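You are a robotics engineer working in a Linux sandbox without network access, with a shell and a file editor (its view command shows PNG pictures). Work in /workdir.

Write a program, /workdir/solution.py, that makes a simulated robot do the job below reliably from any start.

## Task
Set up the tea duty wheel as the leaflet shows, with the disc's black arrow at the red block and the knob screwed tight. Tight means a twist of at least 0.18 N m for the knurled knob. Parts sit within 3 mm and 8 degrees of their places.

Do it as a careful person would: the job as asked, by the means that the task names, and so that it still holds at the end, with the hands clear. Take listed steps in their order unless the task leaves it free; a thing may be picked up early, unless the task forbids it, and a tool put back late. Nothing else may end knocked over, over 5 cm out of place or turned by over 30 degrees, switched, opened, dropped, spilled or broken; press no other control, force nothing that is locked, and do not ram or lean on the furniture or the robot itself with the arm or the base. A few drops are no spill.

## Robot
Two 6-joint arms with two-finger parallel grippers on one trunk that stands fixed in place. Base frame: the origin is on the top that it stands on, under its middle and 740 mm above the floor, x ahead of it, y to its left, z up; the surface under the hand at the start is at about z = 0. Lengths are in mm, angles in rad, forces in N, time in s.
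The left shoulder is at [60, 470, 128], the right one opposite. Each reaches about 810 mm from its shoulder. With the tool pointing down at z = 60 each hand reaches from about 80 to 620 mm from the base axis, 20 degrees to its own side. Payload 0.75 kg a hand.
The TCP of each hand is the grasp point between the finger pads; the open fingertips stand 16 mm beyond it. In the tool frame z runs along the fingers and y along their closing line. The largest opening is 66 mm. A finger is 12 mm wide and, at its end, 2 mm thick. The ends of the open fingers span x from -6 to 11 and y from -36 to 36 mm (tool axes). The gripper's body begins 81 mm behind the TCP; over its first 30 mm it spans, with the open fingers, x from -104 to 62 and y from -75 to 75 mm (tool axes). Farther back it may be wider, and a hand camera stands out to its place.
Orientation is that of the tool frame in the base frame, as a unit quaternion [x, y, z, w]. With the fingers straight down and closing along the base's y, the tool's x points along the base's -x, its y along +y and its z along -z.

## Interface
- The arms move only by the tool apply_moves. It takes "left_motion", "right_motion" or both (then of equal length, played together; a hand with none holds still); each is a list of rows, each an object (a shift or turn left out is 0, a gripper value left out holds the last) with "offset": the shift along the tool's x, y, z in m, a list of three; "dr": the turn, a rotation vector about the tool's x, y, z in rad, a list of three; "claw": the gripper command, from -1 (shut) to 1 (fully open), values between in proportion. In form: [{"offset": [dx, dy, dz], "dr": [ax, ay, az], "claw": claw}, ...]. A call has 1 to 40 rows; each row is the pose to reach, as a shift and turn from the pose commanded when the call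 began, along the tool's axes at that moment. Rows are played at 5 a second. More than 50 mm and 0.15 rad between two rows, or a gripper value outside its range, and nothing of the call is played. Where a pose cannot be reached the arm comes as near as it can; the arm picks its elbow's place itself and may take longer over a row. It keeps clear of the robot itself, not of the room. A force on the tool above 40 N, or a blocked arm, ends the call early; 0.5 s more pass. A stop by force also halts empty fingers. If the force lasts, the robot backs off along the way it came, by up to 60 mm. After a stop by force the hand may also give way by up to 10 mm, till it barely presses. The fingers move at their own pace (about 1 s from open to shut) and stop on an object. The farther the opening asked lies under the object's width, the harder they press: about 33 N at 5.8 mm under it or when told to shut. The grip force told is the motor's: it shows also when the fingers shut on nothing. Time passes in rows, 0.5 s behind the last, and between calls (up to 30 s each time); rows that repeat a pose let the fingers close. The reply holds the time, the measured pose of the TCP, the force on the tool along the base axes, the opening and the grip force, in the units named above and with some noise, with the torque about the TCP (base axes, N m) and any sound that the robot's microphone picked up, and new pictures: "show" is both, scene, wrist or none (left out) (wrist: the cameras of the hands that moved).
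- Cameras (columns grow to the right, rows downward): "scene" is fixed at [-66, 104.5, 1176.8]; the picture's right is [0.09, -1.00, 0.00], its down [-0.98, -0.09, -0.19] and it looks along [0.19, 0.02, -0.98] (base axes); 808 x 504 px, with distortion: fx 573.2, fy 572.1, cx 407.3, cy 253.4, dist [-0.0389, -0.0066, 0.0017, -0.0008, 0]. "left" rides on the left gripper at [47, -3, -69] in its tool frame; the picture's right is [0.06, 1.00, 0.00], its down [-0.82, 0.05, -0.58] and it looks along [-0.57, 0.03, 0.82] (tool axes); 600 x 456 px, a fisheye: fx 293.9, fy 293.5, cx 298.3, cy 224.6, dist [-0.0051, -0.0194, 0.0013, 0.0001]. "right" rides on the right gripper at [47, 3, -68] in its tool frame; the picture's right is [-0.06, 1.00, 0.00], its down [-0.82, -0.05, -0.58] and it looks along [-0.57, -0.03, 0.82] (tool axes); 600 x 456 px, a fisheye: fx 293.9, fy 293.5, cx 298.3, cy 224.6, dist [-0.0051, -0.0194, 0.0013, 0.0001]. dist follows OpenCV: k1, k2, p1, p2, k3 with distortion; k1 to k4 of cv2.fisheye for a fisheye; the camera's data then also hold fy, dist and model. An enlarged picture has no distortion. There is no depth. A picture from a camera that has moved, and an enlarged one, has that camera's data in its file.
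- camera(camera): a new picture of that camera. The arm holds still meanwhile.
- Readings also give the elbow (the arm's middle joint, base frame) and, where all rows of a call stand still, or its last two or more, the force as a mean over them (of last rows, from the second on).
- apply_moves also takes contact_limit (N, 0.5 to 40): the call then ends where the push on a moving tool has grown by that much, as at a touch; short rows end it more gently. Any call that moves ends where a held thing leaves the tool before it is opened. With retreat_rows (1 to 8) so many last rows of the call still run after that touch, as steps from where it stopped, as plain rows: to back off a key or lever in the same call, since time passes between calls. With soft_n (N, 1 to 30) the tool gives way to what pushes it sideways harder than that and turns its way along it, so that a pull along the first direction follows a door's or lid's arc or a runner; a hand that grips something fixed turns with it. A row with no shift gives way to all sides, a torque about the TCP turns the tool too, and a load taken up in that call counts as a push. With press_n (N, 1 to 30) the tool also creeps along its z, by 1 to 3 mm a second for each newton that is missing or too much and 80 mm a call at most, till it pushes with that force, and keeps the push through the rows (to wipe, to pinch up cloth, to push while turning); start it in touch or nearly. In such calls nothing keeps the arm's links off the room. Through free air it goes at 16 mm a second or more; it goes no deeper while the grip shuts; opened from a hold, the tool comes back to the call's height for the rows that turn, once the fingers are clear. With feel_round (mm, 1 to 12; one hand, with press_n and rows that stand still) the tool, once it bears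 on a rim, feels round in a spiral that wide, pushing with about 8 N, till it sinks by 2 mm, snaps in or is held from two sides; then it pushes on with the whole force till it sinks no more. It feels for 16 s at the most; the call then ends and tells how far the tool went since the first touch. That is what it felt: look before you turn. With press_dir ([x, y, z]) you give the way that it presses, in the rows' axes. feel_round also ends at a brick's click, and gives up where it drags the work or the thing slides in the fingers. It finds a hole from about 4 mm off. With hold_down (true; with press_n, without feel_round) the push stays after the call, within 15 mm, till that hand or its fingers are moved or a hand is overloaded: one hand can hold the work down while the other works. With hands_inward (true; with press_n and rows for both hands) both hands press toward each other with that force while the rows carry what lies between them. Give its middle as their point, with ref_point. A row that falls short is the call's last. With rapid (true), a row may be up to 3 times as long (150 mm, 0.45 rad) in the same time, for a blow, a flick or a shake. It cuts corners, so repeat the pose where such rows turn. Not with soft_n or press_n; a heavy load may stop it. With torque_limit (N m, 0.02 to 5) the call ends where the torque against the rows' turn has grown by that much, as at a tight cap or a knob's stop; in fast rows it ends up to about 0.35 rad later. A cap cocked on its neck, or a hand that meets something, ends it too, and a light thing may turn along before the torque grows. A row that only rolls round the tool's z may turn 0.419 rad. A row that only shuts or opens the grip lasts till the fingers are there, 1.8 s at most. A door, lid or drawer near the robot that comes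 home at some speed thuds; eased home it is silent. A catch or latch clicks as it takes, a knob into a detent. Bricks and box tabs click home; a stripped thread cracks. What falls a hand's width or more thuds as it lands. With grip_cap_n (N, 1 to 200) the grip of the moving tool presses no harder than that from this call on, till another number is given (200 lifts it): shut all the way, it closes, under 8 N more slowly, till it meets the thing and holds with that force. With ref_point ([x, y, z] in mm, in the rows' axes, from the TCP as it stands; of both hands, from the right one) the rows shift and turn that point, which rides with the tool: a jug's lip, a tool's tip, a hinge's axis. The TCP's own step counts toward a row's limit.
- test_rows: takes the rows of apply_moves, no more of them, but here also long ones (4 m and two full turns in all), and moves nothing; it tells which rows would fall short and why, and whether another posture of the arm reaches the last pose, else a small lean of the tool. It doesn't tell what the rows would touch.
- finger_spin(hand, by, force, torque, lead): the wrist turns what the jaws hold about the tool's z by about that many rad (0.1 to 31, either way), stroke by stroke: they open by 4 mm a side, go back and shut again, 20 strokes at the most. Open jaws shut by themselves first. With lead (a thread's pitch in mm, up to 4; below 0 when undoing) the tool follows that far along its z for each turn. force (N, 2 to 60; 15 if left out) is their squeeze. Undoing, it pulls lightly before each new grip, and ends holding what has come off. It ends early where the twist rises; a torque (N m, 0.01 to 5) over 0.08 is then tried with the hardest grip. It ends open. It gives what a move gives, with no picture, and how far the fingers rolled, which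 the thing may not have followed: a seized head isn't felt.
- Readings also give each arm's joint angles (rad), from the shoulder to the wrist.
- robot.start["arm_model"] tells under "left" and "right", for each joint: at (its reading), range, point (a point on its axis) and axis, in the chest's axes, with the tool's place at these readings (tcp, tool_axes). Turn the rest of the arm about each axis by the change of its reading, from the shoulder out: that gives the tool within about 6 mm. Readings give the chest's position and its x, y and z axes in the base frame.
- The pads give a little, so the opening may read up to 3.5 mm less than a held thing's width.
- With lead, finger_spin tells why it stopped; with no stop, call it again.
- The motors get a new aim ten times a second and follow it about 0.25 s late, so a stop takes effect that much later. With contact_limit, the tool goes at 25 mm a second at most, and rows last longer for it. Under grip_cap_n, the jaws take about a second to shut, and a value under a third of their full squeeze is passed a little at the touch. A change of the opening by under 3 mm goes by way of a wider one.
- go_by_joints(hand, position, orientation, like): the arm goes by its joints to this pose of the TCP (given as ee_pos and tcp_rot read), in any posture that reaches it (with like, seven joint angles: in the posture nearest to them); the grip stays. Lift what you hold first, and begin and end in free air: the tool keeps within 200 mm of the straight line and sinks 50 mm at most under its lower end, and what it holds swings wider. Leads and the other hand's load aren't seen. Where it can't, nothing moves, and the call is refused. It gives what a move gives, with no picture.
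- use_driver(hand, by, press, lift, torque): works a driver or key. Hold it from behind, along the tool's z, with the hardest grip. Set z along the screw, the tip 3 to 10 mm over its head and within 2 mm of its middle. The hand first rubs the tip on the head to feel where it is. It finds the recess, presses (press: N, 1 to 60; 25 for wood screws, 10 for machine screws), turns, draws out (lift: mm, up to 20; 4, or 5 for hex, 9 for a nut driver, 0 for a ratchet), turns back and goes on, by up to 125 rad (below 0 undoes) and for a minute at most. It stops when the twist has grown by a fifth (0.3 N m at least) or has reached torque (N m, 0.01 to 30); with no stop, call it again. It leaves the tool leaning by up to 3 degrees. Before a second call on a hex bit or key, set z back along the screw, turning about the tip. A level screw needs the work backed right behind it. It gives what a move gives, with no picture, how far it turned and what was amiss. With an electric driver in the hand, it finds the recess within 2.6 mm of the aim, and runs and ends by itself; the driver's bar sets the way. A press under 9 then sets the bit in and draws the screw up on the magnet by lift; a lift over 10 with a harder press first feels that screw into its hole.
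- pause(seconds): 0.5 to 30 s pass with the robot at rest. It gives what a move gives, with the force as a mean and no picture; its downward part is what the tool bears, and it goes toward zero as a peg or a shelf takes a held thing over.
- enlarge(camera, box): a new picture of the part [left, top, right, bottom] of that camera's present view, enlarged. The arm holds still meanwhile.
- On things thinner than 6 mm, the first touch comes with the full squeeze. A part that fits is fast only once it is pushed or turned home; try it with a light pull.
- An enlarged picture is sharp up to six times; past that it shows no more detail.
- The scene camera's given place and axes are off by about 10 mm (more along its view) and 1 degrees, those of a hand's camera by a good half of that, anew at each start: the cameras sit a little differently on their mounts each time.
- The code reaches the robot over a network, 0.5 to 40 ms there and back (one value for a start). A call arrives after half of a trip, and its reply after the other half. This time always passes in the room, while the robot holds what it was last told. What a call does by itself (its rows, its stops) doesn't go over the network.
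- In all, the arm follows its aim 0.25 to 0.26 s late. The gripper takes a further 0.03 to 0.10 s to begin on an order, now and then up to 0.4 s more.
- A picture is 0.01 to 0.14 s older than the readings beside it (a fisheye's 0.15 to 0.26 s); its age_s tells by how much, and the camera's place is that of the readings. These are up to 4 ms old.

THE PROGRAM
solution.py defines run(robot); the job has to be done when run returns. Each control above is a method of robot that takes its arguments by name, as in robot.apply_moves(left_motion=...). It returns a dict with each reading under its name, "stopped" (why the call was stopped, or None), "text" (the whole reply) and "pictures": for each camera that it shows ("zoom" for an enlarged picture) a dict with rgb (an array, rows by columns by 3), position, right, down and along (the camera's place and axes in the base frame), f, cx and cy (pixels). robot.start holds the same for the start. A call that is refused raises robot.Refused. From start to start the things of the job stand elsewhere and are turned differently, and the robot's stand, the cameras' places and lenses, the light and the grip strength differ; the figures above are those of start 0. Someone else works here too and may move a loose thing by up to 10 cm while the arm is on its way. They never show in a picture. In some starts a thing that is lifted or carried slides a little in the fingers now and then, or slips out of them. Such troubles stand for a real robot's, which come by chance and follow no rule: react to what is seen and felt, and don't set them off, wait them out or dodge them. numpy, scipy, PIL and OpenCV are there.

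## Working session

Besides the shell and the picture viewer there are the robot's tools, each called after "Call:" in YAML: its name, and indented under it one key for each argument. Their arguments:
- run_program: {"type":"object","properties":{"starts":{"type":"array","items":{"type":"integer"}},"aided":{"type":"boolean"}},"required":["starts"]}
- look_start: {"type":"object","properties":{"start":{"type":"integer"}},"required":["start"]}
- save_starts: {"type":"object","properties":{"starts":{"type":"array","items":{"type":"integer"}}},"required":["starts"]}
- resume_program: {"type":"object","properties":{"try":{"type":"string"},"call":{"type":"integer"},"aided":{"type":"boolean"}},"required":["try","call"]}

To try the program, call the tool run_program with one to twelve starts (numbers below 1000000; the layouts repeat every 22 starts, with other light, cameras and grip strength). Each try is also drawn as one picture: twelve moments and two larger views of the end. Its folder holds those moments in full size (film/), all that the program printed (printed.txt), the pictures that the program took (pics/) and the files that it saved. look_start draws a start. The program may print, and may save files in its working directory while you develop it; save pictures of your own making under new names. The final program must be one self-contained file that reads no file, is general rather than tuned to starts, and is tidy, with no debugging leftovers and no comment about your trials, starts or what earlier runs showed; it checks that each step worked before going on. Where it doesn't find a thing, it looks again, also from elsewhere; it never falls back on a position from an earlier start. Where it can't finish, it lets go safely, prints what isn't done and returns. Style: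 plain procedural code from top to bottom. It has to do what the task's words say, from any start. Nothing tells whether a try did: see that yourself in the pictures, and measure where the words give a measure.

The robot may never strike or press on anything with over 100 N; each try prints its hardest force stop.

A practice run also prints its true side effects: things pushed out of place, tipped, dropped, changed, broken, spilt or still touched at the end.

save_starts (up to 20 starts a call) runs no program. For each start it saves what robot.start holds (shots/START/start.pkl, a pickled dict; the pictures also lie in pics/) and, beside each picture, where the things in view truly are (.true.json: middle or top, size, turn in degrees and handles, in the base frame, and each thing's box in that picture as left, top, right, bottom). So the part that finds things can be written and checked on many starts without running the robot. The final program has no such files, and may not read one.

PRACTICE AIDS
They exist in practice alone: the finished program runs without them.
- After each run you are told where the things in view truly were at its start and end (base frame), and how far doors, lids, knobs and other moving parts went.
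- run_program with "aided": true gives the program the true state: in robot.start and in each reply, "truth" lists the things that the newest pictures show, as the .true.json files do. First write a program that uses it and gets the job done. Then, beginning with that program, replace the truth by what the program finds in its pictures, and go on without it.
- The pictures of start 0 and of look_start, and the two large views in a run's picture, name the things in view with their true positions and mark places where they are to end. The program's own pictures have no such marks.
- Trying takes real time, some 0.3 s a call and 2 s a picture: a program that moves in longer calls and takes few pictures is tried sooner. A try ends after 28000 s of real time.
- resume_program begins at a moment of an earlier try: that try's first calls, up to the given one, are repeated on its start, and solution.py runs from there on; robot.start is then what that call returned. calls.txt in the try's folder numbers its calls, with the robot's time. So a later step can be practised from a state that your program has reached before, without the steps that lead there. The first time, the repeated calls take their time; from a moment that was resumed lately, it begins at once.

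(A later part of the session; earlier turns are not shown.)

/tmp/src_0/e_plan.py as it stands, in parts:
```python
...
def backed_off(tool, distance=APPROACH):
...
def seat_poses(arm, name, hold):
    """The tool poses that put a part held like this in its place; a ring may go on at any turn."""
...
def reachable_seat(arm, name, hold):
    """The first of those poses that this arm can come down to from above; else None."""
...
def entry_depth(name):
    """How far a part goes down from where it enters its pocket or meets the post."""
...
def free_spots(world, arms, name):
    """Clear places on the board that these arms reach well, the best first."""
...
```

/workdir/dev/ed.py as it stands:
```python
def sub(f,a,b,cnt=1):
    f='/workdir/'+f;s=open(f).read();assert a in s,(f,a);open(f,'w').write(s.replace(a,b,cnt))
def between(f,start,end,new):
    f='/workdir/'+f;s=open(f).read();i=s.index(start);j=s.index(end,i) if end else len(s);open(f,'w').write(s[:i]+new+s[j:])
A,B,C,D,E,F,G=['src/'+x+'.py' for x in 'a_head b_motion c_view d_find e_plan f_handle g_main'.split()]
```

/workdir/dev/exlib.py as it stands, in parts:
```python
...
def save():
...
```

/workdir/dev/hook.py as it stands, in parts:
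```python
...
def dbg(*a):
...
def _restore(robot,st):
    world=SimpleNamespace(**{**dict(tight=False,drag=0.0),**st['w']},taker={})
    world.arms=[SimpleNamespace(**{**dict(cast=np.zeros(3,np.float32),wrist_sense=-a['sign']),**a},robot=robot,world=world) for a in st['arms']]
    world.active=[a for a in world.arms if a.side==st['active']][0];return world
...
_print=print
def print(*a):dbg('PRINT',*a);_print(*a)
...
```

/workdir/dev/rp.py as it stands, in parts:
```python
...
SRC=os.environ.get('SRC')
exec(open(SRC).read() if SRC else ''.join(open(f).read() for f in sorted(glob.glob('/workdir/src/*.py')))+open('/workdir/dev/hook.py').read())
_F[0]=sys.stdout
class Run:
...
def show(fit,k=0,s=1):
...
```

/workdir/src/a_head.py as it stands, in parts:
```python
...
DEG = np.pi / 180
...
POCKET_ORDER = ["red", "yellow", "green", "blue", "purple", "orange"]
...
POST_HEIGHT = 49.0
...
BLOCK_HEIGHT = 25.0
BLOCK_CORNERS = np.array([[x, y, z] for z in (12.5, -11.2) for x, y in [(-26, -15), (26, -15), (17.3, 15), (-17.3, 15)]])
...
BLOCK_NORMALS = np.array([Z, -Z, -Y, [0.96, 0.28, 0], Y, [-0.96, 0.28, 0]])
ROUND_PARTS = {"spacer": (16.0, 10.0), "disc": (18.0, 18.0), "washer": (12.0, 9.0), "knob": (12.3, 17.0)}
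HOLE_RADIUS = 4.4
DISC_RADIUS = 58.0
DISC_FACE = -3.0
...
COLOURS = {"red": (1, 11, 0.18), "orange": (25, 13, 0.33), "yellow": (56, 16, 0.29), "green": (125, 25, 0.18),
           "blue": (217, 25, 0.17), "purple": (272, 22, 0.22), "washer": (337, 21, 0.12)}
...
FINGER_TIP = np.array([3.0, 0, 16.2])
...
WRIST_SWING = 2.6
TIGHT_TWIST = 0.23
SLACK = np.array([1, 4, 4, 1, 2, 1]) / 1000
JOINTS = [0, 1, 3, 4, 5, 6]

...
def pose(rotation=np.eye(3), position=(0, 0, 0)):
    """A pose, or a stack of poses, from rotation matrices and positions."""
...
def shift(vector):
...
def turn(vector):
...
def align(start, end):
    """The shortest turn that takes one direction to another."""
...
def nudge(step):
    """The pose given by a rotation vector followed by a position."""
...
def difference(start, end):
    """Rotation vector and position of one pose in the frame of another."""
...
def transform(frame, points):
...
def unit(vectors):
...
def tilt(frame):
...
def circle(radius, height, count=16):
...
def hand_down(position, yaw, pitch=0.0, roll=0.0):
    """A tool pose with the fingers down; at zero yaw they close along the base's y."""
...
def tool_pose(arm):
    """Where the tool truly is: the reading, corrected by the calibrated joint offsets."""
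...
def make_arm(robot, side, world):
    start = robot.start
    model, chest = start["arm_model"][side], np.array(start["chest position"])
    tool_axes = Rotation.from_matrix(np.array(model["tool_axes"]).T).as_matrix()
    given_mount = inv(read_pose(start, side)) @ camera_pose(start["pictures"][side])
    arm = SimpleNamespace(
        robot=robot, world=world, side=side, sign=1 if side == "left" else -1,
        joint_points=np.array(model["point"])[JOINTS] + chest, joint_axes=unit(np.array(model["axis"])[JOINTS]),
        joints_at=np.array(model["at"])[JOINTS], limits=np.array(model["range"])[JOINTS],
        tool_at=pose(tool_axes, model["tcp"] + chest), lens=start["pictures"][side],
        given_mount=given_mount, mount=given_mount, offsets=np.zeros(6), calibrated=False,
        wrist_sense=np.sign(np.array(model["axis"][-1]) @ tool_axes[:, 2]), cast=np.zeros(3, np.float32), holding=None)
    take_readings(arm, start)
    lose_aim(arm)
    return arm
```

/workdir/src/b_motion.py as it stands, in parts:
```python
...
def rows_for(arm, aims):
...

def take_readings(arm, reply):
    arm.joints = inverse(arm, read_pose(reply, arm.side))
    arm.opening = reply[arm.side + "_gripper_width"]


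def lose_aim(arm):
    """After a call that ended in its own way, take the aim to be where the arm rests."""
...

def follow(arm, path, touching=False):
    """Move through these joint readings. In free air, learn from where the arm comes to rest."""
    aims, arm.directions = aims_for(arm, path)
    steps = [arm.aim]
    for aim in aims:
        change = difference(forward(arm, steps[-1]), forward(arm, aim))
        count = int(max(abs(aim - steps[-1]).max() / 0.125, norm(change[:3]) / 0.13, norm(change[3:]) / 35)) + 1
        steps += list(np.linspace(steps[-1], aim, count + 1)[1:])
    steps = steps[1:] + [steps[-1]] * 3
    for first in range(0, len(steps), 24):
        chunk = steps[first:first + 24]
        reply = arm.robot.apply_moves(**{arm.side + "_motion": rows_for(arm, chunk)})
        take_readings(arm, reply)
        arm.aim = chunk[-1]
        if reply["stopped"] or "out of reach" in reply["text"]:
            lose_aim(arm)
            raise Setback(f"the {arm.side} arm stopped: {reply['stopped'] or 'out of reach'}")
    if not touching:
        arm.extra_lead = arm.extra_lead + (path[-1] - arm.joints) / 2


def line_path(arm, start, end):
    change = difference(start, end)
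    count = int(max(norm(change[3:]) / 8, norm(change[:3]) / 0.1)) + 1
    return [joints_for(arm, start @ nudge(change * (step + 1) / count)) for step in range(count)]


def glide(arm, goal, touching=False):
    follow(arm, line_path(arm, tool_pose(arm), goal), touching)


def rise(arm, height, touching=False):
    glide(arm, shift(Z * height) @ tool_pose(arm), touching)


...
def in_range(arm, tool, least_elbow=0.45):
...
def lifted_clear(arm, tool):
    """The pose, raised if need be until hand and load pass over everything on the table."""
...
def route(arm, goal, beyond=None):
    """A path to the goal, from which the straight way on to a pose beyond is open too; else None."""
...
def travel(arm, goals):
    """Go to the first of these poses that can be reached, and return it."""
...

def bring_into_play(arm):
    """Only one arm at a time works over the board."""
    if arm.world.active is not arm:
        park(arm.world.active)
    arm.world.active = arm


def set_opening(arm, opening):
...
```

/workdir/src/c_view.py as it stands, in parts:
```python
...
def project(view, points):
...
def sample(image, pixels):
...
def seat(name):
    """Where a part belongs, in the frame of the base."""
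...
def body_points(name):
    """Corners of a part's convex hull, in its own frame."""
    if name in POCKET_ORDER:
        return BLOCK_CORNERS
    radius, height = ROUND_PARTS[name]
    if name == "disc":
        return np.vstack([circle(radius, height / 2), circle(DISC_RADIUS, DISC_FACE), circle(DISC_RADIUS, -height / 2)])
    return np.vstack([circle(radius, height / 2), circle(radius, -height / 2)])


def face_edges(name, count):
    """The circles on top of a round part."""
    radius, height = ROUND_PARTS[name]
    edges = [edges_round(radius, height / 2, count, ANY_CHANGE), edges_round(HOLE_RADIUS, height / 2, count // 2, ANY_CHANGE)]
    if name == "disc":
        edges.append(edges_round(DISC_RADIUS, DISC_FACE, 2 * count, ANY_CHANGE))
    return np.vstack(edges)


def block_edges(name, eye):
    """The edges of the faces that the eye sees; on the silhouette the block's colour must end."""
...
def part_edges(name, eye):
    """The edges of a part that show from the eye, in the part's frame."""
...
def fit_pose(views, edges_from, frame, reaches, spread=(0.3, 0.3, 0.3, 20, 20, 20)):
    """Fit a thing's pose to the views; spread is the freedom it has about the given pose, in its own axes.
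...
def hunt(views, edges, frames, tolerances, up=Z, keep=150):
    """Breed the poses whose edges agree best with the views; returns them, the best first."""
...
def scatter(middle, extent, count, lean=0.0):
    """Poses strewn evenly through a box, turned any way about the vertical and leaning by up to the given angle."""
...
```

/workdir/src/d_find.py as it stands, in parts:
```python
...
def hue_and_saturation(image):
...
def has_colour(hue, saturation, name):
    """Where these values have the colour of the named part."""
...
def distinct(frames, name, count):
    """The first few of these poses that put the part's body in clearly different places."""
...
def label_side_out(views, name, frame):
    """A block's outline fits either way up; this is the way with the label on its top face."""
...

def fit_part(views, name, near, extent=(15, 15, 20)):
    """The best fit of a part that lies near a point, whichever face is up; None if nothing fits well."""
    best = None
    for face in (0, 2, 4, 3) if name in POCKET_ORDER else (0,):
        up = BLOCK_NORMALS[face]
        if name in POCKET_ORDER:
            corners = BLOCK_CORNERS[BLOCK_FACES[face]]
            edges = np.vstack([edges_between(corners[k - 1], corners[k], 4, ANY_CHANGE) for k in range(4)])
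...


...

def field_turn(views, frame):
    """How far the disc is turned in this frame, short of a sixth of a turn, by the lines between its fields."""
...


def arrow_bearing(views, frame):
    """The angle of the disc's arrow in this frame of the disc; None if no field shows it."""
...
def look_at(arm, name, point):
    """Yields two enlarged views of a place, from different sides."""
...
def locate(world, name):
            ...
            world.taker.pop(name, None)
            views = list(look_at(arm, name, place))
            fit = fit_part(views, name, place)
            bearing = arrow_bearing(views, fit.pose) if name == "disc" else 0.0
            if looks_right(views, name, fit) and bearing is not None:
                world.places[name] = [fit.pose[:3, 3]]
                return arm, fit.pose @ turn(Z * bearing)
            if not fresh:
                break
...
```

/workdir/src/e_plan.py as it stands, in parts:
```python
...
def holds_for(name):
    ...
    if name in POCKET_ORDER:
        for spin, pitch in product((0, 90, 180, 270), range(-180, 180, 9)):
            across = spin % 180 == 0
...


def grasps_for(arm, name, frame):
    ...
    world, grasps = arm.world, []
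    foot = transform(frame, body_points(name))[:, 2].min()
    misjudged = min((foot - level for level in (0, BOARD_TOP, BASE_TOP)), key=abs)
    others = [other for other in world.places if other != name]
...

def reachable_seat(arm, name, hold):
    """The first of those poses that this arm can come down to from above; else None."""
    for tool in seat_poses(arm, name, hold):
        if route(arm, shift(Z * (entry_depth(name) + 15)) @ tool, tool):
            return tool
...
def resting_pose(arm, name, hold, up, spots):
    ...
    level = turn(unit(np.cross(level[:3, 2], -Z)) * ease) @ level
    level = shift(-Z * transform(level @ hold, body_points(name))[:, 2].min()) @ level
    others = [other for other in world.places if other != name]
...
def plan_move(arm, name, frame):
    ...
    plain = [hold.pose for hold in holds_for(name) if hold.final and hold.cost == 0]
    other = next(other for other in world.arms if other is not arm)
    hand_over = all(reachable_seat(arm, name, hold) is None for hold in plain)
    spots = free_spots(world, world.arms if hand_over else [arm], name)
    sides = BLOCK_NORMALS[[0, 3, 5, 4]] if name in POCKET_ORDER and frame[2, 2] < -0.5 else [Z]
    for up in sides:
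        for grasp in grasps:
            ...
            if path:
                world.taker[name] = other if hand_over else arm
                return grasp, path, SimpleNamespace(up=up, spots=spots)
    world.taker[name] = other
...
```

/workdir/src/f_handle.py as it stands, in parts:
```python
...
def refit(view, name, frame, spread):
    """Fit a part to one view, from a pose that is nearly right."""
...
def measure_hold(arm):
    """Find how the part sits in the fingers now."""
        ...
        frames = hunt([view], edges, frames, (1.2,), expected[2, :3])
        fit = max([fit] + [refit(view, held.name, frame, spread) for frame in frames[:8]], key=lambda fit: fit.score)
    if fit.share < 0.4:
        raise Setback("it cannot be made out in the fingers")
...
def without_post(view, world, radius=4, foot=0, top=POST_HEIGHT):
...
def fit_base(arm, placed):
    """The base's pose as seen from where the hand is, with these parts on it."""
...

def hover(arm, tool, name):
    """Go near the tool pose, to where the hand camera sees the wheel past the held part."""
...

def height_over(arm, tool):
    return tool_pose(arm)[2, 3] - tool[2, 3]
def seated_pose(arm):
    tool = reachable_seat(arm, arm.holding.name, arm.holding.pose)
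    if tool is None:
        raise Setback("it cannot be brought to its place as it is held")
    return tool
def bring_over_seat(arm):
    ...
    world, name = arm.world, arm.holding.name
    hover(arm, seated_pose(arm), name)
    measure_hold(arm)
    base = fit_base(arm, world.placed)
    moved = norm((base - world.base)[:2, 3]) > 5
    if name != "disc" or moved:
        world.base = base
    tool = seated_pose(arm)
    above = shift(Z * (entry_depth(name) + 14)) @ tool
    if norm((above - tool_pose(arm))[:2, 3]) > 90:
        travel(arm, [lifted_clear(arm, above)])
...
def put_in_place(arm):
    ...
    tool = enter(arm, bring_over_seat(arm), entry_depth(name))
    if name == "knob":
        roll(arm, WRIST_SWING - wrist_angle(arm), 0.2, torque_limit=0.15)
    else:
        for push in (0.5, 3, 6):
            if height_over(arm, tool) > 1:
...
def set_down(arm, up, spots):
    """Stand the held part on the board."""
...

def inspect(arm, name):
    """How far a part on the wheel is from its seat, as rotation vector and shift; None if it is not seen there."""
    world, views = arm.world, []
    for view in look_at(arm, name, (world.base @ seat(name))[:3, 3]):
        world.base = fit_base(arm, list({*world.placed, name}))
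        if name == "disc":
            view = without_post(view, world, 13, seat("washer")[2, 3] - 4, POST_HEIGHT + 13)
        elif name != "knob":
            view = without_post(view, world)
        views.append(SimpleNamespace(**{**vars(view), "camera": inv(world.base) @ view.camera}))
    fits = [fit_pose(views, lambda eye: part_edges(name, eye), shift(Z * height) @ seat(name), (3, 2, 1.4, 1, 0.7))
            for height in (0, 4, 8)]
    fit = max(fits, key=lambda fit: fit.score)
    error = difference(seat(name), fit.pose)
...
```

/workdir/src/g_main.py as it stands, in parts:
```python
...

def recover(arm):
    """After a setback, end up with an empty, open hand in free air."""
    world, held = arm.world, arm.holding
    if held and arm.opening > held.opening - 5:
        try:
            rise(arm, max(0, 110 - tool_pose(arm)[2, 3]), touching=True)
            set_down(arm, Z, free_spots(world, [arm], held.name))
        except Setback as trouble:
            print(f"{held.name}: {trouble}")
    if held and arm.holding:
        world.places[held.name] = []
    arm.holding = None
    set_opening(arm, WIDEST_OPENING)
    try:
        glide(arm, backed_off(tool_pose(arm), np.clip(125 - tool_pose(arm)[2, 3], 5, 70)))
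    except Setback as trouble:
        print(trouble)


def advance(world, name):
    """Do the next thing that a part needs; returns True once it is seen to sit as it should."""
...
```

```bash
cd /workdir; cp -r src /tmp/src_018; cat > /tmp/e1.py <<'E'
from ed import *
# motion: touching moves
sub(B,'''def follow(arm, path, touching=False):
    """Move through these joint readings. In free air, learn from where the arm comes to rest."""''','''def follow(arm, path, touching=False):
    """Move through these joint readings. A touching move ends at a firm push; a free one corrects later aims."""''')
sub(B,'''    steps = steps[1:] + [steps[-1]] * 3
    for first in range(0, len(steps), 24):
        chunk = steps[first:first + 24]
        reply = arm.robot.apply_moves(**{arm.side + "_motion": rows_for(arm, chunk)})
        take_readings(arm, reply)
        arm.aim = chunk[-1]
        if reply["stopped"] or "out of reach" in reply["text"]:
''','''    steps = steps[1:] + [steps[-1]] * 3
    limit = {"contact_limit": FIRM_PUSH} if touching else {}
    for first in range(0, len(steps), 24):
        chunk = steps[first:first + 24]
        reply = arm.robot.apply_moves(**{arm.side + "_motion": rows_for(arm, chunk)}, **limit)
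        take_readings(arm, reply)
        arm.aim = chunk[-1]
        if touching and reply["stopped"] and "left the tool" not in reply["stopped"]:
            arm.aim = arm.joints
            break
        if reply["stopped"] or "out of reach" in reply["text"]:
''')
sub(B,'''def line_path(arm, start, end):
    change = difference(start, end)
    count = int(max(norm(change[3:]) / 8, norm(change[:3]) / 0.1)) + 1''','''def line_path(arm, start, end, stride=8):
    change = difference(start, end)
    count = int(max(norm(change[3:]) / stride, norm(change[:3]) / 0.1)) + 1''')
sub(B,'''line_path(arm, tool_pose(arm), goal), touching)''','''line_path(arm, tool_pose(arm), goal, 3 if touching else 8), touching)''')
sub(B,'''def rise(arm, height, touching=False):
    glide(arm, shift(Z * height) @ tool_pose(arm), touching)''','''def rise(arm, height):
    glide(arm, shift(Z * height) @ tool_pose(arm))''')
sub(B,'''    take_readings(arm, reply)
    if reply["stopped"]:
        lose_aim(arm)
''','''    take_readings(arm, reply)
    arm.shut = opening == 0
    if reply["stopped"]:
        lose_aim(arm)
''')
sub(A,'''cast=np.zeros(3, np.float32), holding=None)''','''cast=np.zeros(3, np.float32),
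        holding=None, shut=False)''')
sub(A,'''TIGHT_TWIST = 0.23
''','''TIGHT_TWIST = 0.23
FIRM_PUSH = 22.0
''')
sub(A,'''DISC_RADIUS = 58.0''','''KNOB_BOSS = (7.0, 5.0)
DISC_RADIUS = 58.0''')
# shapes
sub(C,'''    return np.vstack([circle(radius, height / 2), circle(radius, -height / 2)])
''','''    if name == "knob":
        return np.vstack([circle(radius, height / 2), circle(radius, KNOB_BOSS[1] - height / 2), circle(KNOB_BOSS[0], -height / 2)])
    return np.vstack([circle(radius, height / 2), circle(radius, -height / 2)])
''')
between(D,'def fit_part(','def field_turn','''def fit_part(views, name, near):
    """The best fit of a part that lies near a point, on whichever face."""
    fits = []
    for up in -BLOCK_NORMALS[[1, 2, 4, 3]] if name in POCKET_ORDER else [Z]:
        edges = block_edges(name, up * 1000)[::3] if name in POCKET_ORDER else face_edges(name, 20)
        frames = np.concatenate([scatter(near, (15, 15, 20), 15000, lean) for lean in (0, 0.5, 1.0)]) @ align(up, Z)
        for frame in distinct(hunt(views, edges, frames, (2.2, 1.5, 1.0, 0.6), up), name, 3):
            if name in POCKET_ORDER:
                frame = label_side_out(views, name, frame)
            fits.append(fit_pose(views, lambda eye: part_edges(name, eye), frame, (2, 1.4, 1, 0.7)))
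        best = max(fits, key=lambda fit: fit.score - 20 * max(0, -3 - foot_of(name, fit.pose)))
        if best.share > 0.75:
            break
    return best


def looks_right(views, name, fit):
    """Whether a fit is good and has the part's colour."""
    if fit.share < 0.5 or name == "disc":
        return fit.share >= 0.5
    if name in POCKET_ORDER:
        points = np.vstack([BLOCK_CORNERS * size for size in (0.6, 0.7, 0.8, 0.9)] + [circle(12, 0)])
    else:
        points = circle(8.5, ROUND_PARTS[name][1] / 2, 24)
    pixels = [project(view, transform(fit.pose, points)) for view in views]
    values = np.vstack([sample(view.image, spots)[sample(view.free, spots) > 0] for view, spots in zip(views, pixels)])
    shares = {other: has_colour(*hue_and_saturation(values), other).sum() / max(len(values), 1) for other in COLOURS}
    if name in COLOURS:
        return shares[name] > max(0.15, max(shares.values()) / 2)
    return shares["washer"] < 0.5


def recognise(views, name, near):
    """The pose of the part near a point; None if what lies there is something else."""
    fit = fit_part(views, name, near)
    bearing = arrow_bearing(views, fit.pose) if name == "disc" else 0.0
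    if bearing is None or not looks_right(views, name, fit) or foot_of(name, fit.pose) < -5:
        return None
    lookalike = {"spacer": "knob", "knob": "spacer"}.get(name)
    if lookalike and fit.share < 0.8 and fit_part(views, lookalike, near).share > fit.share:
        return None
    return fit.pose @ turn(Z * bearing)


''')
sub(C,'''def face_edges(name, count):''','''def foot_of(name, frame):
    """The height of a part's lowest point."""
    return transform(frame, body_points(name))[:, 2].min()


def face_edges(name, count):''')
sub(D,'''            views = list(look_at(arm, name, place))
            fit = fit_part(views, name, place)
            bearing = arrow_bearing(views, fit.pose) if name == "disc" else 0.0
            if looks_right(views, name, fit) and bearing is not None:
                world.places[name] = [fit.pose[:3, 3]]
                return arm, fit.pose @ turn(Z * bearing)
''','''            frame = recognise(list(look_at(arm, name, place)), name, place)
            if frame is not None:
                world.places[name] = [frame[:3, 3]]
                return arm, frame
''')
# plan
between(E,'''        for spin, pitch in product((0, 90, 180, 270)''','''    radius, height = ROUND_PARTS[name]
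    lowest = {''','''        for flat, spin, pitch in product((True, False), (0, 180), range(-180, 180, 9)):
            grip = turn(X * 90 * DEG * (not flat)) @ hand_down([0, 0, 0], spin * DEG, pitch * DEG) @ shift(Z * 0.5 - FINGER_TIP)
            final = flat and abs(pitch) < 30
            holds.append(SimpleNamespace(pose=inv(grip), width=30 if flat else BLOCK_HEIGHT, final=final, cost=final * abs(pitch) / 12))
        return holds
''')
sub(E,'''    foot = transform(frame, body_points(name))[:, 2].min()
    misjudged = min((foot - level for''','''    misjudged = min((foot_of(name, frame) - level for''')
sub(E,'''    level = shift(-Z * transform(level @ hold, body_points(name))[:, 2].min()) @ level''','''    level = shift(-Z * foot_of(name, level @ hold)) @ level''')
sub(E,'''def reachable_seat(arm, name, hold):
    """The first of those poses that this arm can come down to from above; else None."""
    for tool in seat_poses(arm, name, hold):
        if route(arm, shift(Z * (entry_depth(name) + 15)) @ tool, tool):''','''def reachable_seat(arm, name, hold, least_elbow=0.68):
    """The first of those poses that this arm can come down to from above; else None."""
    for tool in seat_poses(arm, name, hold):
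        above = shift(Z * (entry_depth(name) + 15)) @ tool
        if in_range(arm, above, least_elbow) and route(arm, above, tool):''')
sub(E,'''    sides = BLOCK_NORMALS[[0, 3, 5, 4]] if name in POCKET_ORDER and frame[2, 2] < -0.5 else [Z]
    for up in sides:''','''    for up in -BLOCK_NORMALS[[1, 3, 5, 2, 4, 0]] if name in POCKET_ORDER else [Z]:''')
# handle
sub(F,'''        fit = max([fit] + [refit(view, held.name, frame, spread) for frame in frames[:8]], key=lambda fit: fit.score)''','''        fit = max([fit] + [refit(view, held.name, frame, spread) for frame in frames[:8]],
                  key=lambda fit: fit.score - 2 * norm(difference(expected, fit.pose) * [30, 30, 30, 1, 1, 1]))''')
between(F,'def hover(','def height_over','''def hover(arm, tool):
    """Go near the tool pose, to where the hand camera sees the wheel past the held part."""
    inward = unit((arm.joint_points[0] - tool[:3, 3]) * [1, 1, 0])
    steps = [inward * nearer - tool[:3, 0] * [1, 1, 0] * back for nearer in (0, 30, 60) for back in (42, 20)]
    goals = [lifted_clear(arm, shift(step + Z * 42) @ tool) for step in steps]
    travel(arm, [goal for goal in goals if in_range(arm, goal, 0.5)] + goals)


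''')
sub(F,'''    tool = reachable_seat(arm, arm.holding.name, arm.holding.pose)
    if tool is None:
''','''    tool = reachable_seat(arm, arm.holding.name, arm.holding.pose, 0.45)
    if tool is None:
        arm.world.taker[arm.holding.name] = other_arm(arm)
''')
sub(F,'''    hover(arm, seated_pose(arm), name)
    measure_hold(arm)
    base = fit_base(arm, world.placed)
    moved = norm((base - world.base)[:2, 3]) > 5
    if name != "disc" or moved:
        world.base = base
    tool = seated_pose(arm)
    above = shift(Z * (entry_depth(name) + 14)) @ tool
    if norm((above - tool_pose(arm))[:2, 3]) > 90:''','''    hover(arm, seated_pose(arm))
    measure_hold(arm)
    if name != "disc":
        world.base = fit_base(arm, world.placed)
    tool = seated_pose(arm)
    above = shift(Z * (entry_depth(name) + 14)) @ tool
    if norm((above - tool_pose(arm))[:2, 3]) > 90:''')
between(F,'def inspect(','''    fits = [fit_pose(views, lambda eye: part_edges(name, eye), shift(Z * height)''','''def inspect(arm, name):
    """How far a part on the wheel is from its seat, as rotation vector and shift; None if it is not seen there."""
    world, views, bases = arm.world, [], []
    for view in look_at(arm, name, (world.base @ seat(name))[:3, 3]):
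        views.append(view)
        bases.append(fit_base(arm, list({*world.placed, name})))
    world.base = bases[0] @ nudge(difference(*bases) / 2)
    if name == "disc":
        views = [without_post(view, world, 13, seat("washer")[2, 3] - 4, POST_HEIGHT + 13) for view in views]
    elif name != "knob":
        views = [without_post(view, world) for view in views]
    views = [SimpleNamespace(**{**vars(view), "camera": inv(world.base) @ view.camera}) for view in views]
''')
sub(E,'''    other = next(other for other in world.arms if other is not arm)
    hand_over''','''    hand_over''')
sub(E,'''other if hand_over else arm''','''other_arm(arm) if hand_over else arm''')
sub(E,'''    world.taker[name] = other
''','''    world.taker[name] = other_arm(arm)
''')
sub(B,'''def bring_into_play(arm):''','''def other_arm(arm):
    return next(other for other in arm.world.arms if other is not arm)


def bring_into_play(arm):''')
between(G,'def recover(','def advance','''def recover(arm):
    """After a setback, end up with an empty, open hand in free air."""
    world, held = arm.world, arm.holding
    if held and arm.opening > held.opening - 5:
        try:
            rise(arm, max(0, 110 - tool_pose(arm)[2, 3]))
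            set_down(arm, Z, free_spots(world, world.arms if held.name in world.taker else [arm], held.name))
        except Setback as trouble:
            print(f"{held.name}: {trouble}")
    if arm.holding:
        world.places[held.name], arm.holding = [], None
    if arm.shut:
        set_opening(arm, arm.opening + 12)
    try:
        glide(arm, backed_off(tool_pose(arm), np.clip(125 - tool_pose(arm)[2, 3], 5, 70)))
    except Setback as trouble:
        print(trouble)


''')
sub('dev/hook.py',"dict(cast=np.zeros(3,np.float32),wrist_sense=-a['sign'])","dict(cast=np.zeros(3,np.float32),wrist_sense=-a['sign'],shut=False)")
E
./py /tmp/e1.py && ./mk && cat > /tmp/t2.py <<'E'
exec(open('dev/rp.py').read())
import re
def cases(run,name,k=4):
    R=Run(run);w=R.world('survey');out=[]
    for l in open(R.dir+'/dbg.txt'):
        m=re.match(r'\[(\d+)\] fit_part (\w+) .*near \[([^\]]*)\]',l)
        if m and m[2]==name and len(out)<k:
            n=int(m[1]);P=[p for p in R.pics if p<=n][-2:]
            out.append(([R.view(w,p) for p in P],np.array(m[3].split(),float),l.strip()))
    return out
ims=[]
for run,name,k in [('018_start50','spacer',9),('018_start44','blue',6),('018_start48','orange',3)]:
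    for V,near,l in cases(run,name,k):
        print('OLD',l[:110]);fr=recognise(V,name,near);print('   ->',None if fr is None else (fr[:3,3],fr[2,:3],foot_of(name,fr)))
E
./py /tmp/t2.py
```

```text
[246] PRINT OLD [577] fit_part spacer 0.54 123 [  86.81 -288.64   -0.89] near [  90. -292.   20.] tilt 25.28 1.78
OLD [577] fit_part spacer 0.54 123 [  86.81 -288.64   -0.89] near [  90. -292.   20.] tilt 25.28 1.78
[246] fit_part spacer 0.52 117 [  86.02 -288.37    0.87] near [  90. -292.   20.] tilt 27.35 1.42
[246] PRINT    -> None
   -> None
[246] PRINT OLD [603] fit_part spacer 0.56 126 [  89.31 -288.47    1.29] near [  86.81 -288.64   -0.89] tilt 37.87 1.99
OLD [603] fit_part spacer 0.56 126 [  89.31 -288.47    1.29] near [  86.81 -288.64   -0.89] tilt 37.87 1.99
[246] fit_part spacer 0.52 119 [  88.18 -292.51    0.65] near [  86.81 -288.64   -0.89] tilt 20.26 1.33
[246] PRINT    -> None
   -> None
[246] PRINT OLD [621] fit_part spacer 0.68 157 [  91.26 -305.28   15.22] near [  89.31 -288.47    1.29] tilt 68.47 1.83
OLD [621] fit_part spacer 0.68 157 [  91.26 -305.28   15.22] near [  89.31 -288.47    1.29] tilt 68.47 1.83
[246] fit_part spacer 0.69 161 [  90.79 -305.16   17.91] near [  89.31 -288.47    1.29] tilt 70.78 1.33
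[246] fit_part knob 0.90 162 [  91.54 -303.86   14.44] near [  89.31 -288.47    1.29] tilt 70.37 1.37
[246] PRINT    -> None
   -> None
[246] PRINT OLD [639] fit_part spacer 0.55 123 [  88.08 -290.21   -0.49] near [  91.26 -305.28   15.22] tilt 20.76 2.28
OLD [639] fit_part spacer 0.55 123 [  88.08 -290.21   -0.49] near [  91.26 -305.28   15.22] tilt 20.76 2.28
[246] fit_part spacer 0.54 122 [  88.87 -289.69    0.98] near [  91.26 -305.28   15.22] tilt 26.69 1.41
[246] PRINT    -> None
   -> None
[246] PRINT OLD [656] fit_part spacer 0.60 130 [  90.07 -283.55   -8.69] near [  88.08 -290.21   -0.49] tilt 34.82 2.23
OLD [656] fit_part spacer 0.60 130 [  90.07 -283.55   -8.69] near [  88.08 -290.21   -0.49] tilt 34.82 2.23
[246] fit_part spacer 0.58 132 [  91.76 -284.18   -4.41] near [  88.08 -290.21   -0.49] tilt 45.21 1.39
[246] PRINT    -> None
   -> None
[246] PRINT OLD [726] fit_part spacer 0.52 118 [  89.67 -289.45    5.93] near [  90. -290.   20.] tilt 29.11 1.47
OLD [726] fit_part spacer 0.52 118 [  89.67 -289.45    5.93] near [  90. -290.   20.] tilt 29.11 1.47
[246] fit_part spacer 0.52 118 [  89.67 -289.45    5.93] near [  90. -290.   20.] tilt 29.11 1.28
[246] PRINT    -> None
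   -> None
[246] PRINT OLD [746] fit_part spacer 0.58 126 [  86.94 -289.37   -2.07] near [  89.67 -289.45    5.93] tilt 10.58 1.82
OLD [746] fit_part spacer 0.58 126 [  86.94 -289.37   -2.07] near [  89.67 -289.45    5.93] tilt 10.58 1.82
[246] fit_part spacer 0.65 149 [  90.64 -303.38   24.01] near [  89.67 -289.45    5.93] tilt 66.45 1.34
[246] fit_part knob 0.96 173 [  88.99 -289.53   12.01] near [  89.67 -289.45    5.93] tilt 46.23 1.29
[246] PRINT    -> None
   -> None
[246] PRINT OLD [766] fit_part spacer 0.52 119 [  88.22 -294.77    1.37] near [  86.94 -289.37   -2.07] tilt 27.25 1.36
OLD [766] fit_part spacer 0.52 119 [  88.22 -294.77    1.37] near [  86.94 -289.37   -2.07] tilt 27.25 1.36
[246] fit_part spacer 0.50 113 [  88.05 -294.64    1.04] near [  86.94 -289.37   -2.07] tilt 23.84 1.34
[246] PRINT    -> None
   -> None
[246] PRINT OLD [785] fit_part spacer 0.70 163 [  97.2  -310.04   -1.69] near [  88.22 -294.77    1.37] tilt 67.97 2.12
OLD [785] fit_part spacer 0.70 163 [  97.2  -310.04   -1.69] near [  88.22 -294.77    1.37] tilt 67.97 2.12
[246] fit_part spacer 0.73 170 [  98.77 -308.25   -4.75] near [  88.22 -294.77    1.37] tilt 67.89 1.25
[246] PRINT    -> None
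   -> None
[241] PRINT OLD [504] fit_part blue 0.67 186 [ 76.86 220.64  12.7 ] near [ 76. 216.  20.] tilt 87.23 8.40
OLD [504] fit_part blue 0.67 186 [ 76.86 220.64  12.7 ] near [ 76. 216.  20.] tilt 87.23 8.40
[241] fit_part blue 0.65 239 [ 75.41 214.39  14.29] near [ 76. 216.  20.] tilt 90.39 7.22
[241] PRINT    -> (array([ 75.41, 214.39,  14.29]), array([-0.02,  1.  , -0.01]), np.float64(-1.2058500649309085))
   -> (array([ 75.41, 214.39,  14.29]), array([-0.02,  1.  , -0.01]), np.float64(-1.2058500649309085))
[241] PRINT OLD [524] fit_part blue 0.40 149 [ 81.55 220.69  20.04] near [ 76.86 220.64  12.7 ] tilt 110.10 8.53
OLD [524] fit_part blue 0.40 149 [ 81.55 220.69  20.04] near [ 76.86 220.64  12.7 ] tilt 110.10 8.53
[241] fit_part blue 0.30 118 [ 84.   221.12   5.77] near [ 76.86 220.64  12.7 ] tilt 52.30 9.34
[241] PRINT    -> None
   -> None
[241] PRINT OLD [587] fit_part blue 0.76 268 [ 75.63 213.95  15.2 ] near [ 76. 216.  20.] tilt 91.25 5.47
OLD [587] fit_part blue 0.76 268 [ 75.63 213.95  15.2 ] near [ 76. 216.  20.] tilt 91.25 5.47
[241] fit_part blue 0.76 268 [ 75.64 213.95  15.21] near [ 76. 216.  20.] tilt 91.23 4.84
[241] PRINT    -> (array([ 75.64, 213.95,  15.21]), array([-0.01,  1.  , -0.02]), np.float64(-0.21833150385909228))
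   -> (array([ 75.64, 213.95,  15.21]), array([-0.01,  1.  , -0.02]), np.float64(-0.21833150385909228))
[241] PRINT OLD [666] fit_part blue 0.28 87 [ 84.01 221.25  -4.95] near [ 76. 216.  20.] tilt 174.85 6.89
OLD [666] fit_part blue 0.28 87 [ 84.01 221.25  -4.95] near [ 76. 216.  20.] tilt 174.85 6.89
[241] fit_part blue 0.27 96 [ 82.86 202.    10.01] near [ 76. 216.  20.] tilt 166.42 8.18
[241] PRINT    -> None
   -> None
[241] PRINT OLD [733] fit_part blue 0.72 228 [ 41.61 148.77  14.18] near [ 42. 150.  20.] tilt 90.55 6.31
OLD [733] fit_part blue 0.72 228 [ 41.61 148.77  14.18] near [ 42. 150.  20.] tilt 90.55 6.31
[241] fit_part blue 0.72 227 [ 42.91 148.57  14.14] near [ 42. 150.  20.] tilt 89.49 8.54
[241] PRINT    -> (array([ 42.91, 148.57,  14.14]), array([-0.01,  1.  ,  0.01]), np.float64(-1.2722758607284828))
   -> (array([ 42.91, 148.57,  14.14]), array([-0.01,  1.  ,  0.01]), np.float64(-1.2722758607284828))
[241] PRINT OLD [812] fit_part blue 0.75 237 [ 41.93 150.47  15.  ] near [ 42. 152.  20.] tilt 90.50 4.17
OLD [812] fit_part blue 0.75 237 [ 41.93 150.47  15.  ] near [ 42. 152.  20.] tilt 90.50 4.17
[241] fit_part blue 0.75 237 [ 43.21 150.28  14.99] near [ 42. 152.  20.] tilt 89.52 7.18
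[241] PRINT    -> (array([ 43.21, 150.28,  14.99]), array([-0.03,  1.  ,  0.01]), np.float64(-0.808282442686588))
   -> (array([ 43.21, 150.28,  14.99]), array([-0.03,  1.  ,  0.01]), np.float64(-0.808282442686588))
[241] PRINT OLD [401] fit_part orange 0.74 245 [200.95 349.76  25.39] near [200. 352.  20.] tilt 178.58 2.63
OLD [401] fit_part orange 0.74 245 [200.95 349.76  25.39] near [200. 352.  20.] tilt 178.58 2.63
[241] fit_part orange 0.74 245 [200.93 349.77  25.45] near [200. 352.  20.] tilt 178.47 8.75
[241] PRINT    -> (array([200.93, 349.77,  25.45]), array([-0.02,  0.02, -1.  ]), np.float64(12.213561033770707))
   -> (array([200.93, 349.77,  25.45]), array([-0.02,  0.02, -1.  ]), np.float64(12.213561033770707))
[241] PRINT OLD [432] fit_part orange 0.87 341 [266.46 152.85  31.46] near [271.43 169.66  38.2 ] tilt 90.12 7.55
OLD [432] fit_part orange 0.87 341 [266.46 152.85  31.46] near [271.43 169.66  38.2 ] tilt 90.12 7.55
[241] fit_part orange 0.87 341 [266.46 152.84  31.46] near [271.43 169.66  38.2 ] tilt 90.14 7.53
[241] PRINT    -> (array([266.46, 152.84,  31.46]), array([-0.96, -0.28, -0.  ]), np.float64(10.57776957049278))
   -> (array([266.46, 152.84,  31.46]), array([-0.96, -0.28, -0.  ]), np.float64(10.57776957049278))
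[241] PRINT OLD [465] fit_part orange 0.88 260 [266.3  167.49  23.29] near [269.62 168.42  26.74] tilt 1.23 2.15
OLD [465] fit_part orange 0.88 260 [266.3  167.49  23.29] near [269.62 168.42  26.74] tilt 1.23 2.15
[241] fit_part orange 0.88 260 [266.3  167.49  23.28] near [269.62 168.42  26.74] tilt 1.23 1.56
[241] PRINT    -> (array([266.3 , 167.49,  23.28]), array([-0.02,  0.01,  1.  ]), np.float64(11.4410911100119))
   -> (array([266.3 , 167.49,  23.28]), array([-0.02,  0.01,  1.  ]), np.float64(11.4410911100119))
```

```bash
cd /workdir; cat > /tmp/t2.py <<'E'
exec(open('dev/rp.py').read())
import re
_F[0]=None
def cases(run,name,k=4):
    R=Run(run);w=R.world('survey');out=[]
    for l in open(R.dir+'/dbg.txt'):
        m=re.match(r'\[(\d+)\] fit_part (\w+) .*near \[([^\]]*)\]',l)
        if m and m[2]==name and len(out)<k:
            n=int(m[1]);P=[p for p in R.pics if p<=n][-2:]
            out.append(([R.view(w,p) for p in P],np.array(m[3].split(),float),l.strip()))
    return out
ims=[]
for V,near,l in cases('018_start50','spacer',9):
    f=fit_part(V,'knob',near);_print(l[:6],round(f.share,2),f.pose[:3,3],tilt(f.pose)/DEG,[v.camera[:3,3] for v in V])
    if l[1:4] in('621','746','785'):ims+=[show(f,0),show(f,1)]
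for V,near,l in cases('018_start44','blue',3):
    f=fit_part(V,'blue',near);ims+=[show(f,0),show(f,1)]
Image.fromarray(np.vstack([np.hstack([cv2.resize(i,(400,400)) for i in ims[k:k+4]]) for k in (0,4,8)])).save('/tmp/m.png')
E
./py /tmp/t2.py
```

```text
[577]  0.84 [  89.23 -289.25   11.84] 43.9544051912732 [array([  83.87, -346.43,  172.41]), array([  37.41, -284.63,  175.59])]
[603]  0.61 [  87.32 -294.36    7.07] 26.19610332686712 [array([ 140.24, -296.26,  153.48]), array([  79.57, -342.36,  154.17])]
[621]  0.9 [  91.54 -303.86   14.44] 70.3668863191914 [array([  56.54, -330.49,  154.93]), array([  46.98, -255.05,  158.36])]
[639]  0.72 [  87.46 -292.16    4.73] 49.914659441047405 [array([ 141.7 , -285.54,  168.4 ]), array([ 111.07, -354.77,  170.11])]
[656]  0.61 [  90.71 -285.8    -5.46] 19.004461604714248 [array([  39.29, -310.43,  155.05]), array([ 109.47, -340.17,  153.91])]
[726]  0.73 [  89.85 -292.58    7.26] 56.681379437297224 [array([  83.73, -343.08,  173.88]), array([ 142.03, -297.63,  174.22])]
[746]  0.96 [  88.99 -289.53   12.01] 46.229188815587655 [array([  37.13, -281.93,  161.48]), array([  82.26, -341.8 ,  161.42])]
[766]  0.57 [  84.82 -281.8    -2.7 ] 30.141268705631045 [array([ 128.71, -321.59,  151.86]), array([  54.63, -332.06,  152.97])]
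[785]  0.96 [  91.19 -310.03   15.68] 69.91965422214193 [array([  45.97, -263.31,  155.5 ]), array([  55.91, -337.86,  156.87])]
```

View /tmp/m.png

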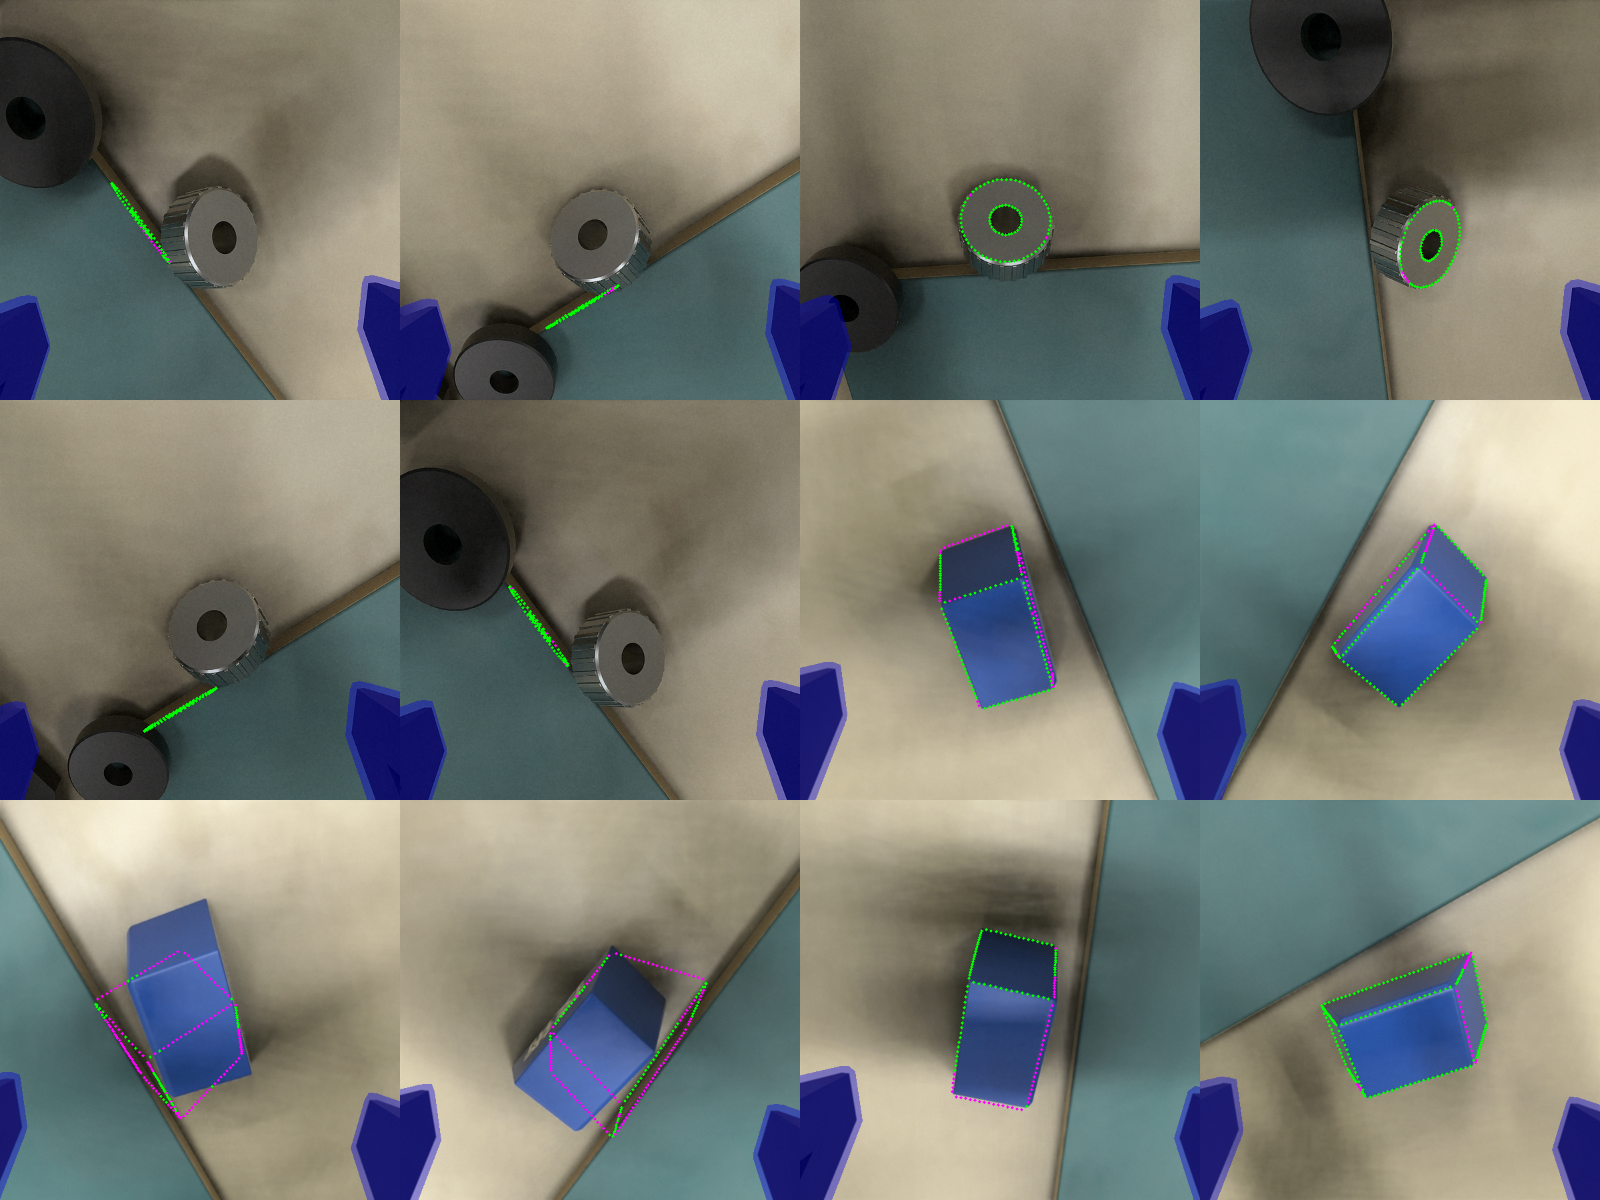

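```bash
cd /workdir; sed -n '/^\[504\]/,/^\[670\]/p' runs/018_start44/dbg.txt | cut -c1-220 | head -40
```

```text
[504] fit_part blue 0.67 186 [ 76.86 220.64  12.7 ] near [ 76. 216.  20.] tilt 87.23 8.40
[506] plan left blue cost 8.55 w 30 holdtilt 27.00 tooltilt 56.40 rest None 1.82
[512]   refit blue 0.41 75 [ 0.34  0.12 -0.31 -2.1  -1.96 -5.57]
[512] PRINT blue: it is no longer where it was
[524] fit_part blue 0.40 149 [ 81.55 220.69  20.04] near [ 76.86 220.64  12.7 ] tilt 110.10 8.53
[576] survey 19.07 {'disc': [(236, -195)], 'red': [], 'yellow': [], 'green': [], 'blue': [(76, 216)], 'purple': [], 'orange': [], 'washer': [(50, -100)], 'knob': [(38, -252), (154, -338), (238, -194), (162, -422)], 'spac
[587] fit_part blue 0.76 268 [ 75.63 213.95  15.2 ] near [ 76. 216.  20.] tilt 91.25 5.47
[592] plan left blue cost 2.82 w 52 holdtilt 72.00 tooltilt 19.26 rest [270. 160.  10.] 1.92
[596]   refit blue 0.84 157 [-0.33  0.05  0.38 -0.12 -0.72  0.04]
[598]   touch [-0.17 -0.01  0.08  0.48 -0.17 -0.61]
[600] STOPPED apply_moves stopped in row 6 (left hand): the held thing left the tool; the commanded pose is now the measured one
[600] PRINT blue: the left arm stopped: stopped in row 6 (left hand): the held thing left the tool; the commanded pose is now the measured one
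[655] survey 16.35 {'disc': [(236, -195)], 'red': [], 'yellow': [], 'green': [], 'blue': [(76, 216)], 'purple': [], 'orange': [], 'washer': [(50, -98)], 'knob': [(38, -252), (154, -338), (238, -192), (112, -374)], 'space
[666] fit_part blue 0.28 87 [ 84.01 221.25  -4.95] near [ 76. 216.  20.] tilt 174.85 6.89
[666] PRINT blue: it is not to be found
[722] survey 16.23 {'disc': [(237, -195)], 'red': [], 'yellow': [], 'green': [], 'blue': [(42, 150)], 'purple': [], 'orange': [], 'washer': [(50, -100)], 'knob': [(38, -252), (154, -338), (238, -194), (112, -374)], 'spac
[733] fit_part blue 0.72 228 [ 41.61 148.77  14.18] near [ 42. 150.  20.] tilt 90.55 6.31
[738] plan left blue cost 2.78 w 52 holdtilt 72.00 tooltilt 18.55 rest [270. 160.  10.] 2.28
[742]   refit blue 0.88 163 [-0.78  0.38  0.21 -0.18 -0.   -0.02]
[744]   touch [ 0.22  0.08  0.11  0.25 -0.78 -1.32]
[745]   touch [-0.25 -0.11  0.03  0.05 -0.04  0.64]
[747] STOPPED apply_moves stopped in row 6 (left hand): the held thing left the tool; the commanded pose is now the measured one
[747] PRINT blue: the left arm stopped: stopped in row 6 (left hand): the held thing left the tool; the commanded pose is now the measured one
[801] survey 14.68 {'disc': [(236, -195)], 'red': [], 'yellow': [], 'green': [], 'blue': [(42, 152)], 'purple': [], 'orange': [], 'washer': [(50, -98)], 'knob': [(38, -252), (154, -338), (238, -192), (114, -376)], 'space
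[812] fit_part blue 0.75 237 [ 41.93 150.47  15.  ] near [ 42. 152.  20.] tilt 90.50 4.17
[817] plan left blue cost 2.78 w 52 holdtilt 72.00 tooltilt 18.56 rest [270. 160.  10.] 1.90
[821]   refit blue 0.88 163 [-0.6   0.27 -1.07 -0.64 -0.56  0.04]
[823]   touch [-0.15  0.24  0.07  0.13 -0.9  -0.1 ]
[825] STOPPED apply_moves stopped in row 6 (left hand): the held thing left the tool; the commanded pose is now the measured one
[825] PRINT blue: the left arm stopped: stopped in row 6 (left hand): the held thing left the tool; the commanded pose is now the measured one
[879] survey 14.15 {'disc': [(237, -195)], 'red': [], 'yellow': [], 'green': [], 'blue': [(42, 154)], 'purple': [], 'orange': [], 'washer': [(50, -98)], 'knob': [(38, -252), (154, -338), (238, -192), (162, -422)], 'space
[890] fit_part blue 0.71 225 [ 42.76 151.63  15.8 ] near [ 42. 154.  20.] tilt 89.53 5.17
[895] plan left blue cost 2.76 w 52 holdtilt 72.00 tooltilt 17.53 rest [270. 160.  10.] 1.56
[901]   refit blue 0.80 148 [ 0.21  0.07 -0.01  0.56 -1.2  -0.13]
[903]   touch [-0.02  0.09 -0.02 -0.11  1.12 -0.21]
[905] STOPPED apply_moves stopped in row 6 (left hand): the held thing left the tool; the commanded pose is now the measured one
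[905] PRINT blue: the left arm stopped: stopped in row 6 (left hand): the held thing left the tool; the commanded pose is now the measured one
[960] survey 15.16 {'disc': [(236, -195)], 'red': [], 'yellow': [], 'green': [], 'blue': [(42, 152)], 'purple': [], 'orange': [], 'washer': [(50, -98)], 'knob': [(38, -252), (154, -338), (114, -374), (238, -192)], 'space
[971] fit_part blue 0.77 272 [ 43.24 149.57  16.05] near [ 42. 152.  20.] tilt 91.24 4.21
[976] plan left blue cost 2.82 w 52 holdtilt 72.00 tooltilt 19.25 rest [270. 160.  10.] 1.69
```

```bash
cd /workdir; cat > dev/mkcases.py <<'E'
exec(open('/workdir/dev/rp.py').read())
import re
_F[0]=None
def pack(v):
    d=dict(vars(v));d['lo']=v.image.min((0,1));d['sc']=(v.image.max((0,1))-d['lo'])/255;d['image']=np.uint8(np.round((v.image-d['lo'])/d['sc']));d['free']=np.packbits(v.free);return d
def cases(run,per=2,more={}):
    R=Run(run);w=R.world('survey');out=[];cnt={}
    for l in open(R.dir+'/dbg.txt'):
        m=re.match(r'\[(\d+)\] fit_part (\w+) ([\d.]+) \d+ \[([^\]]*)\] near \[([^\]]*)\]',l)
        if m:
            cnt[m[2]]=cnt.get(m[2],0)+1
            if cnt[m[2]]>more.get(m[2],per):continue
            n=int(m[1]);P=[p for p in R.pics if p<=n][-2:]
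            out.append(dict(id=f'{run[-2:]}:{n}',name=m[2],views=[pack(R.view(w,p)) for p in P],near=np.array(m[5].split(),float),old=np.array(m[4].split(),float),share=float(m[3])))
    return out
if __name__=='__main__':
    C=[]
    for s in (44,45,47,48,50,51,53,55):
        c=cases(f'018_start{s}',2,{44:{'blue':12},50:{'spacer':12},48:{'orange':3,'spacer':3}}.get(s,{}))
        for x in c:
            if s==50 and x['name']=='spacer':x['name']='knob'
        C+=c
    pickle.dump(C,open('/tmp/cases.pkl','wb'));_print(len(C))
E
./py dev/mkcases.py; ls -la /tmp/cases.pkl; grep -n "def hunt" -A22 src/c_view.py | head -5; grep -n "hunt(" src/*.py
```

```text
92
-rw-r--r-- 1 agent agent 207132339 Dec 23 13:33 /tmp/cases.pkl
270:def hunt(views, edges, frames, tolerances, up=Z, keep=150):
271-    """Breed the poses whose edges agree best with the views; returns them, the best first."""
272-    random = np.random.default_rng(0)
273-    size = norm(edges[:, :2], axis=1).max()
274-    for stage, tolerance in enumerate(tolerances):
src/c_view.py:270:def hunt(views, edges, frames, tolerances, up=Z, keep=150):
src/c_view.py:311:    frames = hunt([view], rim, scatter(middle, extent, 15000, 5 * DEG), (5, 3, 2))
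src/c_view.py:313:    frames = hunt([view], base_edges(Z * 200, placed if len(placed) > 5 else ())[::3], frames, (2, 1.5, 1))
src/d_find.py:56:        for frame in distinct(hunt(views, edges, frames, (2.2, 1.5, 1.0, 0.6), up), name, 3):
src/d_find.py:210:    disc = hunt(views, rim, scatter(np.array([180, 0, 22]), [300, 440, 20], 60000), (5, 3, 2))[0][:3, 3]
src/f_handle.py:54:        frames = hunt([view], edges, frames, (1.2,), expected[2, :3])
```

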